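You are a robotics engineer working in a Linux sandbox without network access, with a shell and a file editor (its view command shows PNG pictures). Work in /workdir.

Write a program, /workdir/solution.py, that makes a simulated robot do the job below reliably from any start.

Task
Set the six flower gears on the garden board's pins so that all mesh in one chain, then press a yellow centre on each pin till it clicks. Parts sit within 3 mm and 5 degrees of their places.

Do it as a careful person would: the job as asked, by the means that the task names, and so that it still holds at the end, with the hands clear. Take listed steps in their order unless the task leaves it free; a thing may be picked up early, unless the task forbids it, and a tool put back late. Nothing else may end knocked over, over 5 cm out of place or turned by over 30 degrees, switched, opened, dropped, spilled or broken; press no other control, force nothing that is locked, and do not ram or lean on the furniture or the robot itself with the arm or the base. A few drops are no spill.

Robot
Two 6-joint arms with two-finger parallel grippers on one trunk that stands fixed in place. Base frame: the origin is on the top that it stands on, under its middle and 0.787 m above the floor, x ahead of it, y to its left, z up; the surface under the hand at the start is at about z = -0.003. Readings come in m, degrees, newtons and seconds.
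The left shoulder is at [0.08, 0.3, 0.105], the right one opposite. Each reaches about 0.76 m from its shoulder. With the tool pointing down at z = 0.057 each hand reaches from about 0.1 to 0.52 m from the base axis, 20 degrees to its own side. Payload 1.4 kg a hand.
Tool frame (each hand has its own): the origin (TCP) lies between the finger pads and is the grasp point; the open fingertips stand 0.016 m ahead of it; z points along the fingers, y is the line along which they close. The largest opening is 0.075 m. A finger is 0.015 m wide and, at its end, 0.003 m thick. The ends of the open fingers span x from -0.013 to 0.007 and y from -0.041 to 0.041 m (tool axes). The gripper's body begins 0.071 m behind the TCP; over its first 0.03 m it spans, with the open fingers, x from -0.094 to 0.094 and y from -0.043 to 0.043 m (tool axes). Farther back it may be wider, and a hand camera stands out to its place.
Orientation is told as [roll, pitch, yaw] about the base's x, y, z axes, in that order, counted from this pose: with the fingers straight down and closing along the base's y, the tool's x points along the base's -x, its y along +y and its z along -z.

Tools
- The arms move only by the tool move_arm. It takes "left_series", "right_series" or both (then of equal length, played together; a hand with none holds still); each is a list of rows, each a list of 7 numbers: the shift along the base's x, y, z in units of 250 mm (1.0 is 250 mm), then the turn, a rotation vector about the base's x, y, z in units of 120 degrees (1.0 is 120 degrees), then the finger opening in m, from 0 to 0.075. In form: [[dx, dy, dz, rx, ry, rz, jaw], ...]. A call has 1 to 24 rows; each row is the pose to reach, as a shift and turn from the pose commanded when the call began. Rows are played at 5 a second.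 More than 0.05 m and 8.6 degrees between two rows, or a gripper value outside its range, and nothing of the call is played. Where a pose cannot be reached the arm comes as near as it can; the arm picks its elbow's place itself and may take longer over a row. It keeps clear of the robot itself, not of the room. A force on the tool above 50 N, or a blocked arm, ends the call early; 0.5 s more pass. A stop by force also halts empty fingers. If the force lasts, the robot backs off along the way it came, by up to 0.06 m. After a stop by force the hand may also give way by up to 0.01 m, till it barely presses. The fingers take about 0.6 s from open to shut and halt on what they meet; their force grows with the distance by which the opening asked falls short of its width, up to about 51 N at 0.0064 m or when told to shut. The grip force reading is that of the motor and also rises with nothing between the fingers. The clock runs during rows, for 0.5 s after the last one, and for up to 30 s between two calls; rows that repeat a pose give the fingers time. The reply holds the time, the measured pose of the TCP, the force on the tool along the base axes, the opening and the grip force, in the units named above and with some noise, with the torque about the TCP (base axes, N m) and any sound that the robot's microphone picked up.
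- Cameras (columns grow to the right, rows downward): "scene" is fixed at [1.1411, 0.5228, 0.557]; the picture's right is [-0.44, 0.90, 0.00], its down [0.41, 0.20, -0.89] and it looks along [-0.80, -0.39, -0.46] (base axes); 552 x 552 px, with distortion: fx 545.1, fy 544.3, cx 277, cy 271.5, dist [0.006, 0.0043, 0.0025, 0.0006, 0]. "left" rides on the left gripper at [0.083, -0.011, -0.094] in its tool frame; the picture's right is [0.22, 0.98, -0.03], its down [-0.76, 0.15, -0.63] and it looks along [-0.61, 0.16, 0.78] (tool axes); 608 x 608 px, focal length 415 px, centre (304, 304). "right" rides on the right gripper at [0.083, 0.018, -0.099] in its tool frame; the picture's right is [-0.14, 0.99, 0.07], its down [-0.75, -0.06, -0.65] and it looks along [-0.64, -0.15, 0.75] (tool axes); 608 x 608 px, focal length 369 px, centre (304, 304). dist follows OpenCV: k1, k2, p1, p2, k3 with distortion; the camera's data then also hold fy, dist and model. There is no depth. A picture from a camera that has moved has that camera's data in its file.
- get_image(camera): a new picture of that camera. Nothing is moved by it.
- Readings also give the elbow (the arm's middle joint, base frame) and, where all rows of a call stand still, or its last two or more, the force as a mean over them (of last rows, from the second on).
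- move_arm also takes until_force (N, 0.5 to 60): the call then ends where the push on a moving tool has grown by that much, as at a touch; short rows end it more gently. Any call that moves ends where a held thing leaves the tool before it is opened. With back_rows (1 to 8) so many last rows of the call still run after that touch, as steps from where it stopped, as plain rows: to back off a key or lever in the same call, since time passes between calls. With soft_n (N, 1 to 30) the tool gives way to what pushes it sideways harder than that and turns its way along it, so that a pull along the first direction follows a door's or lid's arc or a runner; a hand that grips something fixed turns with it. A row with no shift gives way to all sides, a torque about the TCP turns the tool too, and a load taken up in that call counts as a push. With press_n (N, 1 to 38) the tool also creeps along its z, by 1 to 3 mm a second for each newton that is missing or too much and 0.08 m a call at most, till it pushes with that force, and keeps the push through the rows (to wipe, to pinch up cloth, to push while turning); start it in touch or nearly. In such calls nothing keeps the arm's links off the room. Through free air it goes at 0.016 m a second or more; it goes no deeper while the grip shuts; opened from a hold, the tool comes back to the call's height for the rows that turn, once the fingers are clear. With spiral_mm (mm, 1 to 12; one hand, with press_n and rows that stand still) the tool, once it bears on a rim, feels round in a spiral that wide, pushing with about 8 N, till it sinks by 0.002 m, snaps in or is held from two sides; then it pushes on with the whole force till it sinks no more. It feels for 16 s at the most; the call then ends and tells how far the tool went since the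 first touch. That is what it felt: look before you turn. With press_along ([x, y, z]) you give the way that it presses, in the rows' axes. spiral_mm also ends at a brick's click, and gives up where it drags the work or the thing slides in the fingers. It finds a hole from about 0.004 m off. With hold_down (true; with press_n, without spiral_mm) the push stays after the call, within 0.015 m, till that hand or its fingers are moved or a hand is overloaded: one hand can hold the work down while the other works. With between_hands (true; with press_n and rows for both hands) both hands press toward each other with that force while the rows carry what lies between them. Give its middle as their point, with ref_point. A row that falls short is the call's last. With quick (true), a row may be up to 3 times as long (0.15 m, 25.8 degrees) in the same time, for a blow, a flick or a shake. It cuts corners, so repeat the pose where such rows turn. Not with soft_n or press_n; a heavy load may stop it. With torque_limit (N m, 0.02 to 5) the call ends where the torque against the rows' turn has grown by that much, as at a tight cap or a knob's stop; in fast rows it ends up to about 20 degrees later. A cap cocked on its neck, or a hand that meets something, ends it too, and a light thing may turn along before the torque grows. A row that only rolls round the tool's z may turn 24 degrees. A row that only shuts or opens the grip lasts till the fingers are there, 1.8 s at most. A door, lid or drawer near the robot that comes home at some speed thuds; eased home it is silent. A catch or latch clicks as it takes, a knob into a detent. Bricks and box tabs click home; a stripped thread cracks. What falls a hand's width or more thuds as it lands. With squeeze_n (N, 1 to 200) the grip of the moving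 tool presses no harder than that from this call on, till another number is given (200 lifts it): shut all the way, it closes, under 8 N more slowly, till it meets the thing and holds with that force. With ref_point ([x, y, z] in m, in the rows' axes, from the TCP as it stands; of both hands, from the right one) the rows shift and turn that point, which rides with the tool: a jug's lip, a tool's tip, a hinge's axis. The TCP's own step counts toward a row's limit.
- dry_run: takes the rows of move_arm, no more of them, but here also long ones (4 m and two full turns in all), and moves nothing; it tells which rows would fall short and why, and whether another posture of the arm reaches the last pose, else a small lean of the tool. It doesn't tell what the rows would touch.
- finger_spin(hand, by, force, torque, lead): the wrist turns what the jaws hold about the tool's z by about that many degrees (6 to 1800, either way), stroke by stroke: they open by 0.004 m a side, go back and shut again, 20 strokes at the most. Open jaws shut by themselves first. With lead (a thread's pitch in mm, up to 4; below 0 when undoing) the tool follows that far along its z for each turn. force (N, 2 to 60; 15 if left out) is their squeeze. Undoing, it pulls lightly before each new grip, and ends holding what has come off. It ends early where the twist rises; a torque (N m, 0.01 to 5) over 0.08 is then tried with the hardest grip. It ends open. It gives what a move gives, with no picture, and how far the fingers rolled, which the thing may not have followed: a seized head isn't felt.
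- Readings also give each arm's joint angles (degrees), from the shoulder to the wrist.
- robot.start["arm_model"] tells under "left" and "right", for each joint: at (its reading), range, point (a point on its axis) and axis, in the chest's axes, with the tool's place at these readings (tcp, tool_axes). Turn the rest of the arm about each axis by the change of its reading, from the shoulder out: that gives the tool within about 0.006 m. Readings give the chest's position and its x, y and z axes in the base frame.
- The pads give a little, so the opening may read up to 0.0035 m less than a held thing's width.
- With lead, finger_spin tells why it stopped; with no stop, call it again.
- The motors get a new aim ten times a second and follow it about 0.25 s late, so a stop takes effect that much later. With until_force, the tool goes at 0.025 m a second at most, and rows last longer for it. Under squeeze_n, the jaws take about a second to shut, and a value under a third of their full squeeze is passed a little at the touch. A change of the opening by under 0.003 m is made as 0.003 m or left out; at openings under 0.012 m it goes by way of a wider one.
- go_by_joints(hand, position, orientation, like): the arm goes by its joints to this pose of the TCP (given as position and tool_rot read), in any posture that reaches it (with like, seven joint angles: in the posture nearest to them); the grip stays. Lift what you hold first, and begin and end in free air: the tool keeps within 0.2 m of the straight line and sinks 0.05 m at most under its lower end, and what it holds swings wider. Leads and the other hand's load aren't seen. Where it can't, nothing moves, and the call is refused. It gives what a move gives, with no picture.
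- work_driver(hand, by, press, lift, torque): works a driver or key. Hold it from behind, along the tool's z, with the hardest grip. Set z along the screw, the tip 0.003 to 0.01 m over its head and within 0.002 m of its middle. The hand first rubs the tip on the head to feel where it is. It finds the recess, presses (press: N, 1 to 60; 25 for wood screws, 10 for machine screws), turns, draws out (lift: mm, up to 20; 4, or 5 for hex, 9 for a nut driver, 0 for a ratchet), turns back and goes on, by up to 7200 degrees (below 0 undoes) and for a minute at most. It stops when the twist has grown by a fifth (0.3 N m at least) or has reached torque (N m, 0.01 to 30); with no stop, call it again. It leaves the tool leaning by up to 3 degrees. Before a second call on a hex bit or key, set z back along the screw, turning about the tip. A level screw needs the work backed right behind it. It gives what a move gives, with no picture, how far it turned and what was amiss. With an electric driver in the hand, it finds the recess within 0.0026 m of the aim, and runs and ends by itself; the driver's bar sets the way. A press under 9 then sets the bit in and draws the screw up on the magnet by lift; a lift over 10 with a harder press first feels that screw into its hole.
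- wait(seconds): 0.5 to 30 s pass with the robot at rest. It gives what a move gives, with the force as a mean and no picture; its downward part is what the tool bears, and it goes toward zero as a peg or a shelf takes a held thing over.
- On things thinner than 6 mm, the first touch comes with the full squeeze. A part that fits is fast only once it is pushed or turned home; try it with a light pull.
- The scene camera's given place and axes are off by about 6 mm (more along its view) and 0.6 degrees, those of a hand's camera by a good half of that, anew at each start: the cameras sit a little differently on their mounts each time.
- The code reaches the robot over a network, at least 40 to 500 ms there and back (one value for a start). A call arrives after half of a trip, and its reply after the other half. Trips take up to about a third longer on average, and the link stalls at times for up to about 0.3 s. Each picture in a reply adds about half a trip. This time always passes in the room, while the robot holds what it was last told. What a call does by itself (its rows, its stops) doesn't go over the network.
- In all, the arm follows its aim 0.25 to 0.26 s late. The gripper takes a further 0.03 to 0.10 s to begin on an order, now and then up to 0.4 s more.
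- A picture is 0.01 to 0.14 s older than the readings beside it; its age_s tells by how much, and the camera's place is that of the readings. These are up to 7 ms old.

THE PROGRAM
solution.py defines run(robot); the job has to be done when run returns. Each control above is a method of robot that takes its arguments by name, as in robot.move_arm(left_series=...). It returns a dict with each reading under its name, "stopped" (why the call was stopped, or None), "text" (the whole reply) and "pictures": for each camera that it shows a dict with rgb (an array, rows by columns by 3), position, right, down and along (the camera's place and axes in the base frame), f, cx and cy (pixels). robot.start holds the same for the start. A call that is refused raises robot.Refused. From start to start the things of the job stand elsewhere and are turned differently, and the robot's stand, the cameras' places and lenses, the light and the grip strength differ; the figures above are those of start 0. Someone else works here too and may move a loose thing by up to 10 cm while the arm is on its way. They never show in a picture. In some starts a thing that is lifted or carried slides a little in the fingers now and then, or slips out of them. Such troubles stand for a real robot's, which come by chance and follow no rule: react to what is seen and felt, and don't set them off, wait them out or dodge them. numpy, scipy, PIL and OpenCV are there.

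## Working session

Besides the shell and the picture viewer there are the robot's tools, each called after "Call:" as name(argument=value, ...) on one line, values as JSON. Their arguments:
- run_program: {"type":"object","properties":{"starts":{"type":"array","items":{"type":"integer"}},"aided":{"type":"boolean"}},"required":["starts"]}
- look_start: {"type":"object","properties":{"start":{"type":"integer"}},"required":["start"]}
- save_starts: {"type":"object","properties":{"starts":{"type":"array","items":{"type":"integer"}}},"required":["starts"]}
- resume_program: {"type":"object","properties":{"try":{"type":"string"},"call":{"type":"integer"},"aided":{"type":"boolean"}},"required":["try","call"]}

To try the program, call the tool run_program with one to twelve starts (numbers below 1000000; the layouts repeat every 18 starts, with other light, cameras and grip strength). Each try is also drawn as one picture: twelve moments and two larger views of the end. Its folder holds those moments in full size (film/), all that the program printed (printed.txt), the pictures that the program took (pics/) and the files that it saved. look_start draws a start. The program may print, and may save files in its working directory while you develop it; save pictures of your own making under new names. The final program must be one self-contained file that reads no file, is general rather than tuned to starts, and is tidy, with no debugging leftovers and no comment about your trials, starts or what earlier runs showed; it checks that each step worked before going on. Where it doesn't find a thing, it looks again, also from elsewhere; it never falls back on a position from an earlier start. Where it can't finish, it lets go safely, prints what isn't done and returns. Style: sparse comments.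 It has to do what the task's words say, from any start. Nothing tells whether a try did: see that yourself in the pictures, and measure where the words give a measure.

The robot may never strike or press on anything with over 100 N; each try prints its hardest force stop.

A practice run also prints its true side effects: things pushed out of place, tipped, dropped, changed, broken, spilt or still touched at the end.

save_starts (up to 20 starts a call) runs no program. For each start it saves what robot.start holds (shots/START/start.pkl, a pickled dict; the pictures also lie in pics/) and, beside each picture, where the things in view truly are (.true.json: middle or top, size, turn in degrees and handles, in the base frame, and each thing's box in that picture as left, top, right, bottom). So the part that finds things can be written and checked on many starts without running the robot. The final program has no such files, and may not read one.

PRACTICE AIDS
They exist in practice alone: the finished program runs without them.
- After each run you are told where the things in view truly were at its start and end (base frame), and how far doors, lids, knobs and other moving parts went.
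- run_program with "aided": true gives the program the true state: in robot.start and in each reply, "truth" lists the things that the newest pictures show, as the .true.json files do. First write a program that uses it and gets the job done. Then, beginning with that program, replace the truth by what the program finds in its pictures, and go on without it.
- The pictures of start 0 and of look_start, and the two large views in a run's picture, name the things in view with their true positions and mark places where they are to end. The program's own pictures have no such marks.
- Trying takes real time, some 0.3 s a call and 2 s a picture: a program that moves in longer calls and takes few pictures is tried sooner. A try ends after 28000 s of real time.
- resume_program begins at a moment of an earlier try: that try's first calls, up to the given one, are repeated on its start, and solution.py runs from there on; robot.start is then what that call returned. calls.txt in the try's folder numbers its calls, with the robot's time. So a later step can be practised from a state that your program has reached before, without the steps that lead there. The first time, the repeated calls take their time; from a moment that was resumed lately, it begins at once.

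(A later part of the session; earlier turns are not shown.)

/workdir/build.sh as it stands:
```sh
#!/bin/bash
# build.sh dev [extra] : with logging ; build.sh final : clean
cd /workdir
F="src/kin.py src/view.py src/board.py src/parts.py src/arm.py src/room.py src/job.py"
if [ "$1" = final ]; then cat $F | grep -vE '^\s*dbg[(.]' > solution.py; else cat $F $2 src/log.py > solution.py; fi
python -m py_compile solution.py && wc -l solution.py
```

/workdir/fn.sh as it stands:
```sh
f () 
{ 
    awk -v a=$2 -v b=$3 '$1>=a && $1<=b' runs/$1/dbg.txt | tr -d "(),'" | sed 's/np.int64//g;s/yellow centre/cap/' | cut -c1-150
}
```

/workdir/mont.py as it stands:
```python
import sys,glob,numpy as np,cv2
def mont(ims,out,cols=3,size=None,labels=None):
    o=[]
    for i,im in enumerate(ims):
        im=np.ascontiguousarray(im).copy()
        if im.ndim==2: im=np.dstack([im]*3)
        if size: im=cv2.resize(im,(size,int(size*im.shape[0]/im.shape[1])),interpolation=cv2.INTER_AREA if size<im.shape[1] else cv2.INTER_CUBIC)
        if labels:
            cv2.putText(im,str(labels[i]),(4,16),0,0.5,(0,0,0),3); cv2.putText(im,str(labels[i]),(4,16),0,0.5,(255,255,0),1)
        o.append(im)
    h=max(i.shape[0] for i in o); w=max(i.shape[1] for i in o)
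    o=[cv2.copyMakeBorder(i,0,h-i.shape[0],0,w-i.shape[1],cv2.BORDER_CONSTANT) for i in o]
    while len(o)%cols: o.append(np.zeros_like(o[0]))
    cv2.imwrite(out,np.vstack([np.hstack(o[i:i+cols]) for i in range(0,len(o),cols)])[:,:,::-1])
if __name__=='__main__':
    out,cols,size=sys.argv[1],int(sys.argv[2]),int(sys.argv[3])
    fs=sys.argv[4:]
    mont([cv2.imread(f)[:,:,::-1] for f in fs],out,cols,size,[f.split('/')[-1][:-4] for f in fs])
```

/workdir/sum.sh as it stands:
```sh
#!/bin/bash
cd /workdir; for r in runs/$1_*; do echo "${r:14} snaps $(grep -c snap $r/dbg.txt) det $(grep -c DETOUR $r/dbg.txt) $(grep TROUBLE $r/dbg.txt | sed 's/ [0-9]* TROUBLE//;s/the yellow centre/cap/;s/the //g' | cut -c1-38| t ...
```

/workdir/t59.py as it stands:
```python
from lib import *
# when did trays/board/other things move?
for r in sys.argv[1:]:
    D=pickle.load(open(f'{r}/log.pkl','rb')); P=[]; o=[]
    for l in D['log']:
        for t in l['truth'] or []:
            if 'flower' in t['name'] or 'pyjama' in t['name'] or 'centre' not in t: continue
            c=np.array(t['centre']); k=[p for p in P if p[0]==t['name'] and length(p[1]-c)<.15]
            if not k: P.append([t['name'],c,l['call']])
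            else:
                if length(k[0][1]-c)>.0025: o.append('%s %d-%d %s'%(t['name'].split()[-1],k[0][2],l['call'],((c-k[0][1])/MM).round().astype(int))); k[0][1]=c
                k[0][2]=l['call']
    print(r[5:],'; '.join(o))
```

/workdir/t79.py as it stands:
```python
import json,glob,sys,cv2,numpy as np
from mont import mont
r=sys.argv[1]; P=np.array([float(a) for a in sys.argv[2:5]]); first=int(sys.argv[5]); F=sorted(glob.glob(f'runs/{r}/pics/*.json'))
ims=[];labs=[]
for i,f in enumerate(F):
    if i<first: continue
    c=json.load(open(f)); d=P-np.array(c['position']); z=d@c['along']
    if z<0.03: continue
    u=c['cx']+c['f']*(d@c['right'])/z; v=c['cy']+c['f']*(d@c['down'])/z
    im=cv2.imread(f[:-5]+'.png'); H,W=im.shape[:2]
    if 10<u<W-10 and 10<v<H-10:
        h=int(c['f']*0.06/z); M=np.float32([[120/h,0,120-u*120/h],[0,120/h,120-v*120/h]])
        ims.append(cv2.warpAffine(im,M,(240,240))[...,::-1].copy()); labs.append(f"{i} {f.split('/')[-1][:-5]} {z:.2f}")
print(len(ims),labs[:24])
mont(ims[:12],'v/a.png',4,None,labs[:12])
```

Call:
run_program(starts=[187,188,189,190,191,192,193,194,195,196], aided=true)

```text
start 187: the program ran to its end; ended at 799 s after 425 calls; force stops 0; side effects: none; picture: runs/038_start187/film.png
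truly, at the start (base frame, m): garden board middle [0.386, 0.062, 0.026], turned 7.0 degrees; red flower gear middle [0.303, 0.47, 0.019], turned -71.0 degrees; blue flower gear middle [0.381, -0.143, 0.013], turned 81.0 degrees; orange flower gear middle [0.416, -0.217, 0.013], turned 10.0 degrees; white flower gear middle [0.315, 0.344, 0.013], turned 12.0 degrees; pink flower gear middle [0.185, 0.432, 0.013], turned -68.0 degrees; purple flower gear middle [0.301, -0.292, 0.013], turned -62.0 degrees; flower centre middle [0.168, 0.37, 0.011], turned -179.0 degrees; flower centre middle [0.265, 0.325, 0.011], turned 119.0 degrees; flower centre middle [0.192, 0.34, 0.011], turned 11.0 degrees; flower centre middle [0.338, -0.208, 0.011], turned -28.0 degrees; flower centre middle [0.325, -0.143, 0.011], turned 149.0 degrees; flower centre middle [0.266, -0.199, 0.011], turned -46.0 degrees; activity tray middle [0.345, -0.233, 0.004], turned -81.0 degrees; seeds tin middle [0.559, 0.398, 0.055], turned 20.0 degrees; activity tray middle [0.254, 0.412, 0.004], turned -82.0 degrees
truly, at the end (base frame, m): garden board middle [0.386, 0.062, 0.026], turned 7.0 degrees; red flower gear middle [0.291, 0.079, 0.038], turned 159.0 degrees; blue flower gear middle [0.343, 0.046, 0.032], turned 109.0 degrees; orange flower gear middle [0.377, 0.084, 0.032], turned 14.0 degrees; white flower gear middle [0.413, 0.055, 0.032], turned 41.0 degrees; pink flower gear middle [0.446, 0.085, 0.032], turned 173.0 degrees; purple flower gear middle [0.486, 0.041, 0.032], turned -27.0 degrees; flower centre middle [0.377, 0.084, 0.05], turned -158.0 degrees; flower centre middle [0.414, 0.055, 0.05], turned 79.0 degrees; flower centre middle [0.291, 0.079, 0.05], turned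 -102.0 degrees; flower centre middle [0.342, 0.045, 0.05], turned 7.0 degrees; flower centre middle [0.447, 0.085, 0.05], turned -117.0 degrees; flower centre middle [0.486, 0.041, 0.05], turned -10.0 degrees; activity tray middle [0.254, 0.412, 0.004], turned -82.0 degrees; model tower middle [0.499, 0.544, 0.083], turned -9.0 degrees; activity tray middle [0.345, -0.233, 0.004], turned -81.0 degrees
The blue gear has slipped out of the fingers.
The yellow centre has slipped out of the fingers.
The yellow centre has slipped out of the fingers.
The yellow centre has slipped out of the fingers.

start 188: the program ran to its end; ended at 1530 s after 619 calls; force stops 0; side effects: none; picture: runs/038_start188/film.png
truly, at the start (base frame, m): garden board middle [0.457, 0.129, 0.025], turned 173.0 degrees; red flower gear middle [0.594, 0.526, 0.019], turned -140.0 degrees; blue flower gear middle [0.471, -0.135, 0.012], turned 23.0 degrees; orange flower gear middle [0.428, -0.244, 0.012], turned -25.0 degrees; white flower gear middle [0.576, 0.432, 0.012], turned 131.0 degrees; pink flower gear middle [0.45, 0.533, 0.012], turned -178.0 degrees; purple flower gear middle [0.307, -0.22, 0.012], turned 86.0 degrees; flower centre middle [0.494, 0.387, 0.011], turned 28.0 degrees; flower centre middle [0.531, 0.362, 0.011], turned -38.0 degrees; flower centre middle [0.474, 0.433, 0.011], turned 155.0 degrees; flower centre middle [0.414, -0.127, 0.011], turned -43.0 degrees; flower centre middle [0.406, -0.072, 0.011], turned 38.0 degrees; flower centre middle [0.317, -0.16, 0.011], turned -140.0 degrees; activity tray middle [0.37, -0.175, 0.004], turned -99.0 degrees; activity tray middle [0.511, 0.458, 0.004], turned -99.0 degrees; shampoo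 bottle middle [0.224, 0.122, 0.083], turned -28.0 degrees
truly, at the end (base frame, m): garden board middle [0.457, 0.129, 0.025], turned 173.0 degrees; red flower gear middle [0.547, 0.089, 0.037], turned 177.0 degrees; blue flower gear middle [0.505, 0.135, 0.031], turned 77.0 degrees; orange flower gear middle [0.461, 0.103, 0.031], turned 50.0 degrees; white flower gear middle [0.431, 0.142, 0.031], turned 126.0 degrees; pink flower gear middle [0.39, 0.12, 0.031], turned 136.0 degrees; purple flower gear middle [0.362, 0.174, 0.031], turned 119.0 degrees; flower centre middle [0.362, 0.173, 0.05], turned -11.0 degrees; flower centre middle [0.461, 0.104, 0.05], turned 7.0 degrees; flower centre middle [0.431, 0.142, 0.05], turned -123.0 degrees; flower centre middle [0.548, 0.089, 0.05], turned 20.0 degrees; flower centre middle [0.505, 0.135, 0.05], turned 82.0 degrees; flower centre middle [0.391, 0.12, 0.05], turned -115.0 degrees; purple pyjama top middle [0.436, -0.559, 0.0], its own corners (two of the hem, then the upper outer ends) [[0.216, -0.331, -0.001], [0.147, -0.69, 0.0], [0.509, -0.853, 0.0], [0.613, -0.314, 0.0]], the middle of its top edge [0.656, -0.602, -0.001], 100% lying open; paint bottle middle [0.274, 0.682, 0.073], turned -171.0 degrees; activity tray middle [0.511, 0.458, 0.004], turned -99.0 degrees
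The yellow centre has slipped out of the fingers.
The yellow centre has slipped out of the fingers.
The yellow centre has slipped out of the fingers.

start 189: the program ran to its end; ended at 1393 s after 562 calls; force stops 0; side effects: none; picture: runs/038_start189/film.png
truly, at the start (base frame, m): garden board middle [0.432, 0.104, 0.027], turned -11.0 degrees; red flower gear middle [0.445, 0.47, 0.02], turned 163.0 degrees; blue flower gear middle [0.311, 0.542, 0.013], turned -59.0 degrees; orange flower gear middle [0.386, -0.223, 0.013], turned -27.0 degrees; white flower gear middle [0.416, 0.363, 0.013], turned -122.0 degrees; pink flower gear middle [0.412, -0.108, 0.013], turned -125.0 degrees; purple flower gear middle [0.293, -0.188, 0.013], turned 150.0 degrees; flower centre middle [0.348, 0.428, 0.011], turned -37.0 degrees; flower centre middle [0.273, 0.409, 0.011], turned 53.0 degrees; flower centre middle [0.269, 0.473, 0.011], turned 30.0 degrees; flower centre middle [0.304, -0.127, 0.011], turned -168.0 degrees; flower centre middle [0.345, -0.149, 0.011], turned 140.0 degrees; flower centre middle [0.334, -0.086, 0.011], turned -123.0 degrees; activity tray middle [0.336, -0.158, 0.004], turned -101.0 degrees; activity tray middle [0.366, 0.461, 0.004], turned -104.0 degrees; purple pyjama top middle [0.456, -0.54, 0.0], its own corners (two of the hem, then the upper outer ends) [[0.202, -0.35, -0.001], [0.191, -0.714, 0.0], [0.574, -0.818, 0.0], [0.591, -0.269, 0.0]], the middle of its top edge [0.68, -0.547, -0.001], 100% lying open
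truly, at the end (base frame, m): garden board middle [0.432, 0.104, 0.027], turned -11.0 degrees; red flower gear middle [0.342, 0.152, 0.04], turned 117.0 degrees; blue flower gear middle [0.382, 0.102, 0.033], turned -87.0 degrees; orange flower gear middle [0.43, 0.13, 0.033], turned 24.0 degrees; white flower gear middle [0.458, 0.088, 0.033], turned -110.0 degrees; pink flower gear middle [0.5, 0.107, 0.033], turned -108.0 degrees; purple flower gear middle [0.526, 0.05, 0.033], turned -173.0 degrees; flower centre middle [0.43, 0.129, 0.053], turned -78.0 degrees; flower centre middle [0.383, 0.102, 0.053], turned -4.0 degrees; flower centre middle [0.501, 0.107, 0.053], turned 19.0 degrees; flower centre middle [0.526, 0.05, 0.053], turned -133.0 degrees; flower centre middle [0.408, 0.012, 0.007], turned 156.0 degrees; flower centre middle [0.457, 0.088, 0.053], turned -93.0 degrees; activity tray middle [0.367, 0.459, 0.004], turned -104.0 degrees; seeds tin middle [0.15, 0.57, 0.054], turned 67.0 degrees; purple pyjama top middle [0.456, -0.54, 0.0], its own corners (two of the hem, then the upper outer ends) [[0.202, -0.35, -0.001], [0.191, -0.714, 0.0], [0.574, -0.818, 0.0], [0.591, -0.269, 0.0]], the middle of its top edge [0.68, -0.547, -0.001], 100% lying open
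The white gear has slipped out of the fingers.
The yellow centre has slipped out of the fingers.
The yellow centre has slipped out of the fingers.
The yellow centre has slipped out of the fingers.
Not done: 1 of the centres are not on their pins.

start 190: the program ran to its end; ended at 867 s after 451 calls; force stops 0; side effects: none; picture: runs/038_start190/film.png
truly, at the start (base frame, m): garden board middle [0.449, 0.168, 0.023], turned -171.0 degrees; red flower gear middle [0.269, -0.2, 0.016], turned -58.0 degrees; blue flower gear middle [0.381, -0.091, 0.01], turned -3.0 degrees; orange flower gear middle [0.381, -0.206, 0.01], turned 17.0 degrees; white flower gear middle [0.479, 0.328, 0.014], turned 110.0 degrees; pink flower gear middle [0.358, 0.526, 0.01], turned 130.0 degrees; purple flower gear middle [0.482, 0.476, 0.01], turned 85.0 degrees; flower centre middle [0.351, 0.429, 0.008], turned 97.0 degrees; flower centre middle [0.422, 0.389, 0.008], turned -27.0 degrees; flower centre middle [0.299, 0.385, 0.008], turned 116.0 degrees; flower centre middle [0.344, -0.136, 0.008], turned 157.0 degrees; flower centre middle [0.258, -0.127, 0.008], turned 150.0 degrees; flower centre middle [0.253, -0.048, 0.008], turned 160.0 degrees; activity tray middle [0.423, 0.448, 0.0], turned -103.0 degrees; activity tray middle [0.318, -0.164, 0.0], turned -98.0 degrees; purple pyjama top middle [0.381, -0.576, -0.003], its own corners (two of the hem, then the upper outer ends) [[0.156, -0.352, -0.004], [0.094, -0.711, -0.003], [0.46, -0.868, -0.003], [0.553, -0.327, -0.003]], the middle of its top edge [0.602, -0.614, -0.004], 100% lying open
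truly, at the end (base frame, m): garden board middle [0.449, 0.168, 0.023], turned -171.0 degrees; red flower gear middle [0.548, 0.155, 0.036], turned -10.0 degrees; blue flower gear middle [0.494, 0.187, 0.029], turned 134.0 degrees; orange flower gear middle [0.461, 0.145, 0.029], turned 58.0 degrees; white flower gear middle [0.42, 0.173, 0.029], turned 117.0 degrees; pink flower gear middle [0.388, 0.141, 0.029], turned 73.0 degrees; purple flower gear middle [0.345, 0.184, 0.029], turned 41.0 degrees; flower centre middle [0.388, 0.141, 0.049], turned 47.0 degrees; flower centre middle [0.46, 0.145, 0.049], turned -64.0 degrees; flower centre middle [0.421, 0.173, 0.049], turned 22.0 degrees; flower centre middle [0.494, 0.187, 0.049], turned -163.0 degrees; flower centre middle [0.345, 0.185, 0.049], turned -170.0 degrees; flower centre middle [0.549, 0.155, 0.049], turned -88.0 degrees; activity tray middle [0.423, 0.448, 0.0], turned -103.0 degrees; purple pyjama top middle [0.381, -0.576, -0.003], its own corners (two of the hem, then the upper outer ends) [[0.156, -0.352, -0.004], [0.094, -0.711, -0.003], [0.46, -0.868, -0.003], [0.553, -0.327, -0.003]], the middle of its top edge [0.602, -0.614, -0.004], 100% lying open; activity tray middle [0.317, -0.164, 0.0], turned -98.0 degrees
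The blue gear has slipped out of the fingers.
The yellow centre has slipped out of the fingers.
The yellow centre has slipped out of the fingers.
The yellow centre has slipped out of the fingers.

start 191: the program ran to its end; ended at 987 s after 477 calls; force stops 0; side effects: none; picture: runs/038_start191/film.png
truly, at the start (base frame, m): garden board middle [0.44, -0.002, 0.024], turned -150.0 degrees; red flower gear middle [0.397, 0.347, 0.018], turned -179.0 degrees; blue flower gear middle [0.501, -0.197, 0.019], turned -76.0 degrees; orange flower gear middle [0.473, -0.37, 0.012], turned -10.0 degrees; white flower gear middle [0.393, 0.235, 0.012], turned -21.0 degrees; pink flower gear middle [0.243, 0.371, 0.012], turned 159.0 degrees; purple flower gear middle [0.355, -0.378, 0.012], turned 101.0 degrees; flower centre middle [0.261, 0.255, 0.01], turned 9.0 degrees; flower centre middle [0.471, 0.161, 0.004], turned -78.0 degrees; flower centre middle [0.32, 0.454, 0.004], turned -93.0 degrees; flower centre middle [0.409, -0.265, 0.01], turned 2.0 degrees; flower centre middle [0.396, -0.221, 0.01], turned 101.0 degrees; flower centre middle [0.339, -0.218, 0.01], turned -15.0 degrees; activity tray middle [0.403, -0.32, 0.003], turned -84.0 degrees; activity tray middle [0.334, 0.302, 0.003], turned -84.0 degrees; seeds tin middle [0.593, 0.252, 0.054], turned 116.0 degrees
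truly, at the end (base frame, m): garden board middle [0.44, -0.002, 0.024], turned -150.0 degrees; red flower gear middle [0.542, 0.021, 0.036], turned 125.0 degrees; blue flower gear middle [0.477, 0.033, 0.03], turned -99.0 degrees; orange flower gear middle [0.459, -0.02, 0.03], turned 52.0 degrees; white flower gear middle [0.41, -0.007, 0.03], turned -90.0 degrees; pink flower gear middle [0.389, -0.05, 0.03], turned 96.0 degrees; purple flower gear middle [0.332, -0.024, 0.03], turned 163.0 degrees; flower centre middle [0.542, 0.022, 0.049], turned -33.0 degrees; flower centre middle [0.477, 0.033, 0.049], turned -92.0 degrees; flower centre middle [0.459, -0.02, 0.049], turned -169.0 degrees; flower centre middle [0.41, -0.007, 0.049], turned 31.0 degrees; flower centre middle [0.39, -0.051, 0.049], turned 43.0 degrees; flower centre middle [0.332, -0.024, 0.049], turned -74.0 degrees; activity tray middle [0.337, 0.302, 0.003], turned -84.0 degrees; activity tray middle [0.403, -0.32, 0.003], turned -84.0 degrees; seeds tin middle [0.593, 0.252, 0.054], turned 116.0 degrees
The blue gear has slipped out of the fingers.
The yellow centre has slipped out of the fingers.
The yellow centre has slipped out of the fingers.

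start 192: the program ran to its end; ended at 1319 s after 643 calls; force stops 0; side effects: none; picture: runs/038_start192/film.png
truly, at the start (base frame, m): garden board middle [0.265, 0.125, 0.02], turned -85.0 degrees; red flower gear middle [0.312, 0.499, 0.013], turned -100.0 degrees; blue flower gear middle [0.334, -0.15, 0.007], turned 165.0 degrees; orange flower gear middle [0.36, -0.26, 0.007], turned -8.0 degrees; white flower gear middle [0.337, 0.349, 0.011], turned 72.0 degrees; pink flower gear middle [0.182, 0.496, 0.007], turned 52.0 degrees; purple flower gear middle [0.247, -0.27, 0.007], turned 103.0 degrees; flower centre middle [0.381, 0.598, 0.0], turned -144.0 degrees; flower centre middle [0.225, 0.448, 0.005], turned -19.0 degrees; flower centre middle [0.252, 0.347, 0.005], turned -91.0 degrees; flower centre middle [0.263, -0.162, 0.005], turned -102.0 degrees; flower centre middle [0.387, -0.04, 0.0], turned 26.0 degrees; flower centre middle [0.242, -0.062, 0.0], turned 2.0 degrees; activity tray middle [0.292, -0.214, -0.002], turned -82.0 degrees; activity tray middle [0.255, 0.44, -0.002], turned -85.0 degrees; purple pyjama top middle [0.439, -0.56, -0.006], its own corners (two of the hem, then the upper outer ends) [[0.167, -0.396, -0.007], [0.192, -0.76, -0.005], [0.584, -0.825, -0.006], [0.547, -0.278, -0.006]], the middle of its top edge [0.662, -0.545, -0.007], 100% lying open
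truly, at the end (base frame, m): garden board middle [0.265, 0.125, 0.02], turned -85.0 degrees; red flower gear middle [0.287, 0.223, 0.032], turned -164.0 degrees; blue flower gear middle [0.25, 0.171, 0.026], turned -154.0 degrees; orange flower gear middle [0.289, 0.134, 0.026], turned 36.0 degrees; white flower gear middle [0.257, 0.097, 0.026], turned -4.0 degrees; pink flower gear middle [0.287, 0.061, 0.026], turned 11.0 degrees; purple flower gear middle [0.24, 0.022, 0.026], turned 168.0 degrees; flower centre middle [0.289, 0.134, 0.045], turned 117.0 degrees; flower centre middle [0.257, 0.097, 0.045], turned -105.0 degrees; flower centre middle [0.287, 0.061, 0.045], turned 122.0 degrees; flower centre middle [0.287, 0.223, 0.045], turned -119.0 degrees; flower centre middle [0.24, 0.022, 0.045], turned 45.0 degrees; flower centre middle [0.25, 0.171, 0.045], turned 52.0 degrees; activity tray middle [0.266, 0.44, -0.002], turned -86.0 degrees; purple pyjama top middle [0.439, -0.56, -0.006], its own corners (two of the hem, then the upper outer ends) [[0.167, -0.396, -0.007], [0.192, -0.76, -0.005], [0.584, -0.825, -0.006], [0.547, -0.278, -0.006]], the middle of its top edge [0.662, -0.545, -0.007], 100% lying open; activity tray middle [0.291, -0.214, -0.002], turned -82.0 degrees
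The white gear has slipped out of the fingers.
The white gear has slipped out of the fingers.
The blue gear has slipped out of the fingers.
The yellow centre has slipped out of the fingers.
The yellow centre has slipped out of the fingers.
The yellow centre has slipped out of the fingers.

start 193: the program ran to its end; ended at 1226 s after 543 calls; force stops 0; side effects: none; picture: runs/038_start193/film.png
truly, at the start (base frame, m): garden board middle [0.358, 0.031, 0.024], turned -162.0 degrees; red flower gear middle [0.356, 0.361, 0.017], turned -89.0 degrees; blue flower gear middle [0.425, -0.165, 0.01], turned -50.0 degrees; orange flower gear middle [0.397, -0.302, 0.01], turned -16.0 degrees; white flower gear middle [0.325, 0.279, 0.01], turned -92.0 degrees; pink flower gear middle [0.264, 0.409, 0.01], turned -117.0 degrees; purple flower gear middle [0.279, -0.296, 0.01], turned 95.0 degrees; flower centre middle [0.315, 0.53, 0.004], turned 34.0 degrees; flower centre middle [0.398, 0.282, 0.008], turned -93.0 degrees; flower centre middle [0.249, 0.317, 0.008], turned -27.0 degrees; flower centre middle [0.276, -0.203, 0.008], turned 97.0 degrees; flower centre middle [0.321, -0.17, 0.008], turned -34.0 degrees; flower centre middle [0.273, -0.148, 0.008], turned 105.0 degrees; activity tray middle [0.333, -0.245, 0.001], turned -90.0 degrees; activity tray middle [0.318, 0.36, 0.001], turned -86.0 degrees; purple pyjama top middle [0.463, -0.606, -0.003], its own corners (two of the hem, then the upper outer ends) [[0.204, -0.423, -0.003], [0.203, -0.788, -0.002], [0.59, -0.88, -0.002], [0.591, -0.331, -0.002]], the middle of its top edge [0.687, -0.606, -0.003], 100% lying open
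truly, at the end (base frame, m): garden board middle [0.358, 0.031, 0.024], turned -162.0 degrees; red flower gear middle [0.462, 0.034, 0.037], turned -45.0 degrees; blue flower gear middle [0.4, 0.058, 0.031], turned -39.0 degrees; orange flower gear middle [0.372, 0.009, 0.031], turned 8.0 degrees; white flower gear middle [0.328, 0.032, 0.031], turned 124.0 degrees; pink flower gear middle [0.298, -0.007, 0.031], turned 149.0 degrees; purple flower gear middle [0.247, 0.032, 0.031], turned 148.0 degrees; flower centre middle [0.373, 0.009, 0.051], turned -55.0 degrees; flower centre middle [0.327, 0.032, 0.051], turned -132.0 degrees; flower centre middle [0.247, 0.031, 0.051], turned -84.0 degrees; flower centre middle [0.298, -0.007, 0.051], turned 116.0 degrees; flower centre middle [0.462, 0.034, 0.051], turned 151.0 degrees; flower centre middle [0.4, 0.058, 0.051], turned 4.0 degrees; activity tray middle [0.318, 0.36, 0.001], turned -86.0 degrees; activity tray middle [0.333, -0.244, 0.001], turned -90.0 degrees; purple pyjama top middle [0.463, -0.606, -0.003], its own corners (two of the hem, then the upper outer ends) [[0.204, -0.423, -0.003], [0.203, -0.788, -0.002], [0.59, -0.88, -0.002], [0.591, -0.331, -0.002]], the middle of its top edge [0.687, -0.606, -0.003], 100% lying open
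The white gear has slipped out of the fingers.
The blue gear has slipped out of the fingers.
The yellow centre has slipped out of the fingers.
The yellow centre has slipped out of the fingers.
The yellow centre has slipped out of the fingers.

start 194: the program ran to its end; ended at 1173 s after 569 calls; force stops 0; side effects: none; picture: runs/038_start194/film.png
truly, at the start (base frame, m): garden board middle [0.479, 0.185, 0.028], turned 161.0 degrees; red flower gear middle [0.557, 0.56, 0.021], turned 172.0 degrees; blue flower gear middle [0.427, 0.587, 0.014], turned -107.0 degrees; orange flower gear middle [0.356, -0.212, 0.014], turned -42.0 degrees; white flower gear middle [0.526, 0.442, 0.014], turned 8.0 degrees; pink flower gear middle [0.405, -0.107, 0.014], turned -38.0 degrees; purple flower gear middle [0.253, -0.156, 0.014], turned 69.0 degrees; flower centre middle [0.583, 0.647, 0.007], turned -117.0 degrees; flower centre middle [0.504, 0.601, 0.012], turned 39.0 degrees; flower centre middle [0.491, 0.475, 0.012], turned -38.0 degrees; flower centre middle [0.371, 0.031, 0.007], turned 114.0 degrees; flower centre middle [0.305, -0.047, 0.012], turned 67.0 degrees; flower centre middle [0.318, 0.044, 0.007], turned 94.0 degrees; activity tray middle [0.323, -0.133, 0.004], turned -116.0 degrees; purple pyjama top middle [0.369, -0.499, 0.001], its own corners (two of the hem, then the upper outer ends) [[0.164, -0.257, 0.0], [0.072, -0.61, 0.002], [0.422, -0.797, 0.001], [0.562, -0.266, 0.001]], the middle of its top edge [0.586, -0.556, 0.0], 100% lying open; activity tray middle [0.502, 0.513, 0.004], turned -109.0 degrees
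truly, at the end (base frame, m): garden board middle [0.479, 0.185, 0.028], turned 161.0 degrees; red flower gear middle [0.558, 0.127, 0.042], turned 149.0 degrees; blue flower gear middle [0.526, 0.181, 0.035], turned -160.0 degrees; orange flower gear middle [0.478, 0.16, 0.035], turned -21.0 degrees; white flower gear middle [0.457, 0.203, 0.035], turned -17.0 degrees; pink flower gear middle [0.414, 0.191, 0.035], turned -7.0 degrees; purple flower gear middle [0.397, 0.249, 0.035], turned 130.0 degrees; flower centre middle [0.558, 0.127, 0.055], turned 159.0 degrees; flower centre middle [0.413, 0.191, 0.055], turned -1.0 degrees; flower centre middle [0.397, 0.249, 0.055], turned -73.0 degrees; flower centre middle [0.478, 0.16, 0.055], turned 114.0 degrees; flower centre middle [0.526, 0.181, 0.055], turned 91.0 degrees; flower centre middle [0.457, 0.203, 0.055], turned 117.0 degrees; purple pyjama top middle [0.369, -0.499, 0.001], its own corners (two of the hem, then the upper outer ends) [[0.164, -0.257, 0.0], [0.072, -0.61, 0.002], [0.422, -0.797, 0.001], [0.562, -0.266, 0.001]], the middle of its top edge [0.586, -0.556, 0.0], 100% lying open; activity tray middle [0.502, 0.513, 0.004], turned -109.0 degrees; activity tray middle [0.323, -0.133, 0.004], turned -116.0 degrees
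The white gear has slipped out of the fingers.
The white gear has slipped out of the fingers.
The yellow centre has slipped out of the fingers.
The yellow centre has slipped out of the fingers.
The yellow centre has slipped out of the fingers.
The yellow centre has slipped out of the fingers.

start 195: the program ran to its end; ended at 1706 s after 597 calls; force stops 0; side effects: none; picture: runs/038_start195/film.png
truly, at the start (base frame, m): garden board middle [0.482, 0.242, 0.023], turned -8.0 degrees; red flower gear middle [0.537, 0.66, 0.015], turned 26.0 degrees; blue flower gear middle [0.425, -0.009, 0.009], turned 42.0 degrees; orange flower gear middle [0.432, -0.115, 0.009], turned 153.0 degrees; white flower gear middle [0.548, 0.522, 0.009], turned -124.0 degrees; pink flower gear middle [0.427, 0.667, 0.009], turned -179.0 degrees; purple flower gear middle [0.333, -0.096, 0.009], turned -63.0 degrees; flower centre middle [0.46, 0.56, 0.006], turned 59.0 degrees; flower centre middle [0.481, 0.587, 0.006], turned -114.0 degrees; flower centre middle [0.531, 0.421, 0.002], turned 165.0 degrees; flower centre middle [0.281, -0.005, 0.006], turned -139.0 degrees; flower centre middle [0.506, 0.07, 0.002], turned -81.0 degrees; flower centre middle [0.298, 0.043, 0.006], turned -126.0 degrees; purple pyjama top middle [0.443, -0.461, -0.005], its own corners (two of the hem, then the upper outer ends) [[0.215, -0.241, -0.006], [0.158, -0.601, -0.004], [0.525, -0.752, -0.005], [0.611, -0.21, -0.005]], the middle of its top edge [0.664, -0.497, -0.006], 100% lying open; activity tray middle [0.373, -0.067, -0.001], turned -99.0 degrees; activity tray middle [0.488, 0.593, -0.001], turned -97.0 degrees
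truly, at the end (base frame, m): garden board middle [0.482, 0.242, 0.023], turned -8.0 degrees; red flower gear middle [0.537, 0.66, 0.015], turned 26.0 degrees; blue flower gear middle [0.425, -0.009, 0.009], turned 42.0 degrees; orange flower gear middle [0.432, -0.115, 0.009], turned 153.0 degrees; white flower gear middle [0.596, 0.345, 0.004], turned -48.0 degrees; pink flower gear middle [0.547, 0.249, 0.03], turned 121.0 degrees; purple flower gear middle [0.574, 0.196, 0.03], turned -15.0 degrees; flower centre middle [0.46, 0.56, 0.006], turned 59.0 degrees; flower centre middle [0.481, 0.587, 0.006], turned -114.0 degrees; flower centre middle [0.531, 0.421, 0.002], turned 165.0 degrees; flower centre middle [0.281, -0.005, 0.006], turned -139.0 degrees; flower centre middle [0.506, 0.07, 0.002], turned -81.0 degrees; flower centre middle [0.298, 0.043, 0.006], turned -126.0 degrees; purple pyjama top middle [0.443, -0.461, -0.005], its own corners (two of the hem, then the upper outer ends) [[0.215, -0.241, -0.006], [0.158, -0.601, -0.004], [0.525, -0.752, -0.005], [0.611, -0.21, -0.005]], the middle of its top edge [0.664, -0.497, -0.006], 100% lying open; activity tray middle [0.488, 0.593, -0.001], turned -97.0 degrees
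The white gear has slipped out of the fingers.
The white gear has slipped out of the fingers.
Not done: 4 of the gears are not on their pins.
Not done: 6 of the centres are not on their pins.

start 196: the program ran to its end; ended at 1468 s after 659 calls; force stops 0; side effects: none; picture: runs/038_start196/film.png
truly, at the start (base frame, m): garden board middle [0.397, 0.096, 0.027], turned -7.0 degrees; red flower gear middle [0.32, 0.405, 0.02], turned 111.0 degrees; blue flower gear middle [0.2, 0.393, 0.014], turned 79.0 degrees; orange flower gear middle [0.466, -0.316, 0.014], turned 136.0 degrees; white flower gear middle [0.365, 0.544, 0.008], turned 131.0 degrees; pink flower gear middle [0.429, -0.205, 0.014], turned 175.0 degrees; purple flower gear middle [0.367, -0.339, 0.014], turned 33.0 degrees; flower centre middle [0.335, 0.31, 0.012], turned 154.0 degrees; flower centre middle [0.289, 0.238, 0.006], turned -55.0 degrees; flower centre middle [0.269, 0.334, 0.012], turned 97.0 degrees; flower centre middle [0.308, -0.157, 0.006], turned -116.0 degrees; flower centre middle [0.539, -0.277, 0.006], turned -147.0 degrees; flower centre middle [0.372, -0.192, 0.012], turned 5.0 degrees; activity tray middle [0.396, -0.285, 0.004], turned -79.0 degrees; seeds tin middle [0.512, 0.398, 0.055], turned -50.0 degrees; activity tray middle [0.269, 0.366, 0.004], turned -76.0 degrees
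truly, at the end (base frame, m): garden board middle [0.397, 0.096, 0.027], turned -7.0 degrees; red flower gear middle [0.296, 0.141, 0.04], turned 105.0 degrees; blue flower gear middle [0.344, 0.089, 0.034], turned 15.0 degrees; orange flower gear middle [0.392, 0.123, 0.034], turned -143.0 degrees; white flower gear middle [0.425, 0.08, 0.034], turned 152.0 degrees; pink flower gear middle [0.47, 0.105, 0.034], turned -161.0 degrees; purple flower gear middle [0.502, 0.046, 0.034], turned 79.0 degrees; flower centre middle [0.425, 0.081, 0.054], turned 117.0 degrees; flower centre middle [0.392, 0.123, 0.054], turned -4.0 degrees; flower centre middle [0.47, 0.105, 0.054], turned 55.0 degrees; flower centre middle [0.343, 0.09, 0.054], turned -77.0 degrees; flower centre middle [0.502, 0.045, 0.054], turned -127.0 degrees; flower centre middle [0.296, 0.141, 0.054], turned -122.0 degrees; activity tray middle [0.269, 0.366, 0.004], turned -76.0 degrees; seeds tin middle [0.512, 0.398, 0.055], turned -50.0 degrees; activity tray middle [0.396, -0.285, 0.004], turned -79.0 degrees
The white gear has slipped out of the fingers.
The white gear has slipped out of the fingers.
The yellow centre has slipped out of the fingers.
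The yellow centre has slipped out of the fingers.
The yellow centre has slipped out of the fingers.
```

```bash
cd /workdir && cp final_v2.py solution.py; ./sum.sh 038 | cut -c1-700; python t79.py 038_start195 0.596 0.345 0.004 70 | cut -c1-200
```

```text
187 snaps 6 det 0 181 DEV DROP;244 DEV DROP;267 DEV DROP;288 DEV DROP;
188 snaps 6 det 15 270 DEV DROP;298 DEV DROP;317 DEV DROP;447 cap is stuck;532 cap still doesn't lie ready for it;
189 snaps 5 det 12 131 DEV DROP;236 DEV DROP;258 DEV DROP;280 DEV DROP;395 no hand can bring cap to its pin;410 no hand can bring cap to its pin;425 no hand can bring cap to its pin;440 no hand can bring cap to its pin;455 no hand can bring cap to its pin;470 no hand can bring cap to its pin;485 no hand can bring cap to its pin;500 no hand can bring cap to its pin;515 no hand can bring cap to its pin;530 no hand can bring cap to its pin;545 no hand can bring cap to its pin;560 no hand can bring cap to its pin;
190 snaps 6 det 3 172 DEV DROP;280 DEV DROP;300 DEV DROP;362 DEV DROP;392 left hand can't reach [0.273 0.252;
191 snaps 6 det 4 175 DEV DROP;233 cap isn't where it was;296 DEV DROP;337 DEV DROP;
192 snaps 6 det 8 121 DEV DROP;140 DEV DROP;204 DEV DROP;274 DEV DROP;341 cap is nowhere to be seen;445 DEV DROP;514 cap is nowhere to be seen;528 DEV DROP;572 something beside cap is in fingers;573 no hand can bring cap to its pin;
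193 snaps 6 det 7 129 DEV DROP;224 DEV DROP;289 DEV DROP;306 DEV DROP;326 DEV DROP;
194 snaps 5 det 3 127 DEV DROP;146 DEV DROP;155 white gear isn't where it was;294 DEV DROP;334 DEV DROP;368 left hand was stopped: stopped in ;407 DEV DROP;504 no hand can bring cap to its pin;528 cap missed its pin;538 cap missed its pin;544 cap needs another grip;
195 snaps 0 det 3 130 DEV DROP;149 DEV DROP;158 white gear isn't where it was;172 no hand can bring white gear to it;236 white gear is nowhere to be seen;278 white gear isn't where it was;341 white gear is nowhere to be seen;403 white gear is nowhere to be seen;464 white gear is nowhere to be seen;526 white gear is nowhere to be seen;588 white gear is nowhere to be seen;595 white gear isn't where it was;
196 snaps 6 det 3 130 DEV DROP;182 DEV DROP;248 white gear is nowhere to be seen;415 DEV DROP;436 DEV DROP;477 DEV DROP;
038_start189 tray 299-304 [5 2 0]
038_start191 tray 426-433 [3 0 0]
038_start192 tray 595-602 [5 0 0]; tray 614-620 [6 0 0]
65 ['71 215_left 0.55', '75 226_left 0.40', '76 228_left 0.41', '77 230_left 0.43', '82 242_left 0.41', '83 244_left 0.47', '84 246_left 0.51', '92 267_right 0.65', '93 269_right 0.65', '96 276_right 
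```

View /workdir/v/a.png

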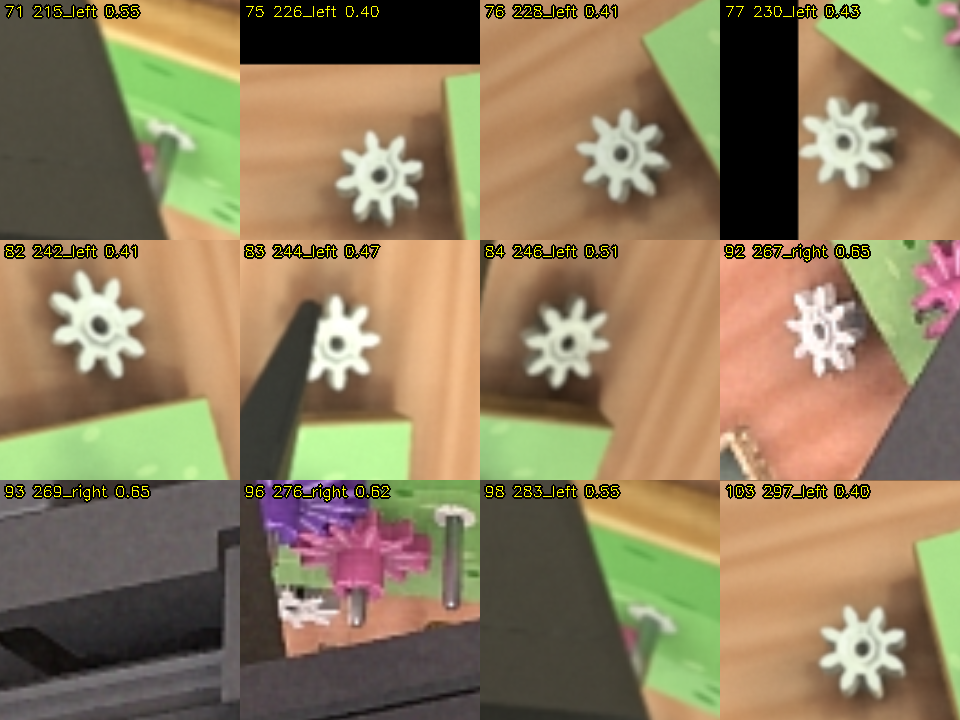

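```bash
cd /workdir && . ./fn.sh; f 038_start189 280 412 | grep -vE "board|OFF|grip " | cut -c1-140 | head -48; python t79.py 038_start189 0.408 0.012 0.007 150 | cut -c1-200; cat t77.py
```

```text
280 524 TROUBLE DEV DROP
287 536 found cap [0.9 0 0.44 86 0.35 0 0.32 0 0.31 0]
293 557 found cap [0.9 0 0.86 86]
293 557 plan cap 0 left 25 0 9 35 2 
297 579 see 105 0 0.93 [-2.6 1.7 1.2] 6.1 0.3 []
299 582 see 106 0 0.92 [-0.5 0.2 0.7] 6.8 0.6 []
300 584 down [-0.2 -0.3 4.0]
302 586 width 19.4 20.969 [-0.7 -0.2 -1.4]
313 604 press 10 snap [-0.4 0.1 9.2] [-0.9 1.1 -0.5] 19.4
316 610 plan cap 0 left 15 -54 8 29 2 
318 616 see 112 0 0.97 [-0.9 0.8 3.4] 7.4 0.3 [165]
320 619 see 113 0 0.95 [-0.0 -0.0 0.2] 7.7 0.5 [165]
322 623 width 19.1 20.969 [-0.7 0.5 0.7]
334 644 press 10 snap [-0.6 0.2 7.3] [-1.1 0.3 -0.1] 19.1
337 648 plan cap 0 left 10 0 10 21 2 
339 653 see 119 0 0.93 [5.9 4.6 0.6] 5.9 0.2 []
341 656 see 120 0 0.91 [0.2 0.8 0.5] 6.5 0.6 []
342 658 down [-0.4 -1.7 6.7]
344 660 width 19.4 20.969 [-1.5 -0.1 -1.8]
353 674 press 10 snap [-1.2 0.0 6.9] [-0.5 -0.1 -1.6] 19.4
356 679 plan cap 0 left 5 0 4 23 2 
358 683 see 125 0 0.92 [-0.4 2.4 6.3] 6.3 0.3 []
360 686 see 126 0 0.92 [0.0 -0.8 0.5] 6.8 0.4 []
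361 688 down [-0.3 0.8 1.9]
363 691 width 19.7 20.969 [-0.7 -0.1 -0.9]
372 705 press 10 snap [-0.6 0.0 9.3] [0.1 -0.1 -0.4] 19.7
375 710 plan cap 0 left 0 0 5 14 2 
377 714 see 131 0 0.91 [2.7 -3.6 6.0] 6.0 0.3 []
379 717 see 132 0 0.88 [0.4 -0.1 0.5] 6.5 0.4 []
381 720 width 20.0 20.969 [-0.9 0.6 -0.2]
390 735 press 10 snap [-0.3 1.6 8.2] [0.3 0.2 -0.7] 20.0
393 739 plan cap 86 left 5 -61 3 52 2 DETOUR 0 [0.314 0.544 0.003]
395 747 see 137 86 0.71 [0.7 8.2 -0.5] 2.1 0.1 []
395 747 TROUBLE no hand can bring the cap to its pin
401 764 found cap [0.46 86]
407 786 found cap [0.72 86]
407 786 plan cap 86 left 5 -58 1 57 2 DETOUR 0 [0.314 0.544 0.003]
410 806 see 142 86 0.75 [0.7 6.4 -2.7] 1.7 0.2 []
410 806 TROUBLE no hand can bring the cap to its pin
46 ['150 474_left 0.18', '151 477_left 0.24', '152 480_left 0.27', '153 484_right 0.25', '154 487_right 0.28', '155 490_left 0.18', '156 493_left 0.25', '157 497_left 0.27', '158 500_right 0.25', '159
from t34 import *
dbg.note=lambda view,**k: view.log.update(k)
r=sys.argv[1]; I=[int(a) for a in sys.argv[3:]]; pin=int(sys.argv[2])
job,v=rebuild(r,I[0]); room=job.room; D,arms,view=replay(r,True)
for a in job.arms: a.error=[l for l in D['log'] if l['side']==a.side][-1]['error']
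it=Item(room.cap); room.items.append(it); V=[view(i) for i in I]
t=[t for t in V[0].log['truth'] if t['name']=='flower centre' and t['tilt']>20][0]; print(t['centre'],t['foot_top_z'],t['tilt'])
it.lose(np.array(t['centre'])); room.renew(V); print(it.pose[:3,3]/MM,bearing(it.pose[:,0]),room.ground(it.pose[:3,3])/MM,it.walls,len(room.free_spots(it)))
for m in (2,0): print([(h.text,round(h.cost)) for h in job.holds(it,m)][:8])
P=it.pose
try: job.best_plan(room.cap,pin)
except Trouble as e: print(e)
it.pose=frame(P[:3,:3],room.ground(P[:3,3])); print([(h.text,round(h.cost)) for h in job.holds(it,0)][:8]); job.best_plan(room.cap,pin)
```

View /workdir/v/a.png

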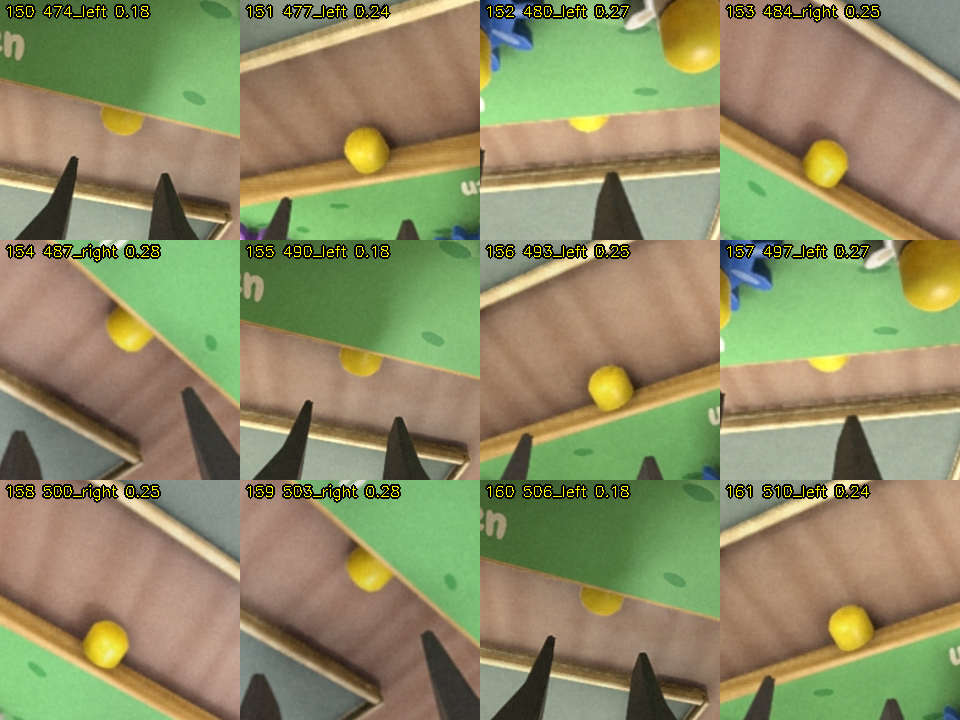

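```bash
cd /workdir && ./build.sh dev >/dev/null; cat lib.py | head -40; cat t34.py | head -30; grep -n "def beyond" -A4 src/board.py; grep -n "BOARD_HEIGHT" src/board.py | head -2; grep -n "def between" -A8 src/view.py; grep -n "def hide" -B8 -A4 src/view.py
```

```text
import pickle,glob,os,time,sys
from mont import mont
VERB=[1]
def dbg(*a):
    if VERB[0]: print(*[round(x,3) if isinstance(x,float) else x for x in a])
for _n in ('kin','view','board','parts','arm','room','job'):
    if os.path.exists(f'/workdir/src/{_n}.py'): exec(compile(open(f'/workdir/src/{_n}.py').read(),f'src/{_n}.py','exec'))
np.set_printoptions(precision=2,suppress=True,linewidth=170)
def probe(run):
    D=pickle.load(open(f'runs/{run}/log.pkl','rb')); L=D['log']; M={}
    for l in L:
        if l['tag']=='scene': continue
        if l['tag']=='start':
            v=View(l['pic'])
            m0=inv(l['T'])@v.pose; m,ok=find_mount(v,m0,l['width']); M[l['side']]=(m0,m)
            assert ok<1.2
        l['M']=M[l['side']]
    return L
def mkview(l):
    v=View(l['pic']); m0,m=l['M']
    v.tool=v.pose@inv(m0); v.pose=v.tool@m; v.mount=m
    v.clear=~grow(v.cover([apply(inv(m),h) for h in gripper_hulls(l['width'])]),3)
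    return v
def outline(im,mask,col=(255,0,0)):
    cs,_=cv2.findContours(mask.astype('uint8'),cv2.RETR_LIST,cv2.CHAIN_APPROX_NONE); cv2.drawContours(im,cs,-1,col,1); return im
class Fake:
    class Refused(Exception): pass
    def __init__(s,start): s.start=start
    def get_image(s,camera): return {'pictures':{camera:s.pic}}
def replay(run,calibrated=False):
    D=pickle.load(open(f'runs/{run}/log.pkl','rb')); R=Fake(D['start']); arms={s:Arm(R,s) for s in('left','right')}
    def view(i):
        l=D['log'][i]; a=arms[l['side']]; a.q=l['q']; a.width=l['width']; R.pic=dict(l['pic'])
        if R.pic['rgb'].ndim<3: R.pic['rgb']=cv2.imdecode(R.pic['rgb'],-1)
        if calibrated: a.error=l['error']; a.mount=l['mount']
        v=a.look(); v.log=l; v.number=i; return v
    return D,list(arms.values()),view
def truths(D):
    T={}
    for l in [D['start']]+D['log']:
from lib import *
# re-run see_grip/see_board on logged views
dbg.note=lambda *a,**k:None
def rebuild(r,upto):
    D,arms,view=replay(r,True); b=Board(frame(),1); vars(b).update(D['board'])
    job=Job.__new__(Job); job.arms=arms; job.room=room=Room(arms); job.gears={}; job.caps={}; room.board=b; job.load=None
    room.gears=[Gear(c,b.part_scale()) for c in b.colours]; room.cap=Cap(b.part_scale()); P={p.name:p for p in room.gears+[room.cap]}
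    room.table=b.pose[2,3]-BOARD_HEIGHT*b.pin_height/PIN_HEIGHT
    for l in D['log'][:upto+1]:
        if l.get('released'):
            it=Item(P[l.get('done') or l['part']]); it.seat=l['seat']; room.items.append(it)
            if 'gear' in it.part.name: job.gears[room.gears.index(it.part)]=it
    v=view(upto); l=v.log; v.arm.held=P.get(l['held']); v.arm.grip=l['grip']
    for k in range(upto,-1,-1):
        if 'camera' in D['log'][k]:
            b.pose=view(k).pose@inv(D['log'][k]['camera']); break
    return job,view(upto)
if __name__=='__main__':
  for a in sys.argv[1:]:
    if '_' in a: r=a; continue
    job,v=rebuild(r,int(a)); t=time.time()
    try:
        if v.arm.held: job.see_grip(v.arm,v)
        job.see_board(v.arm,v)
    except Trouble as e: print(e)
    print(a,'%.2fs'%(time.time()-t))
95:    def beyond(self, points):
96-        return (np.abs(apply(inv(self.pose), points)[..., :2]) - self.half).max(-1)
97-
98-    def place(self, sight):
99-        """Lays the board level where the sight has it."""
8:PIN_RADIUS, PIN_HEIGHT, BOARD_HEIGHT = 3.8 * MM, 32.8 * MM, 25 * MM
72:    def between(self, pose, low, high):
73-        """The pose slid along the line of sight till its height is within these bounds."""
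74-        return frame(pose[:3, :3], self.on_plane(self.project(pose[:3, 3]), np.clip(pose[2, 3], low, high)))
75-
76-    def lookup(self, mask, uv, margin=2):
77-        inside = ((uv >= margin) & (uv <= self.size - 1 - margin)).all(-1)
78-        ij = np.clip(np.round(uv), 0, self.size - 1).astype(int)
79-        return inside & mask[ij[..., 1], ij[..., 0]]
80-
85-        """Mask of convex bodies, each given by its corners in the camera's frame."""
86-        mask = np.zeros(self.clear.shape, np.uint8)
87-        for hull in hulls:
88-            hull = hull[hull[:, 2] > 0.01]
89-            if len(hull) > 2:
90-                cv2.fillConvexPoly(mask, cv2.convexHull(np.round(self.pixels(hull)).astype(np.int32)), 1)
91-        return mask > 0
92-
93:    def hide(self, hulls):
94-        self.clear = self.clear & ~grow(self.cover(hulls), 3)
95-
96-    def normals(self, p, tangent):
97-        uv = self.pixels(p)
```

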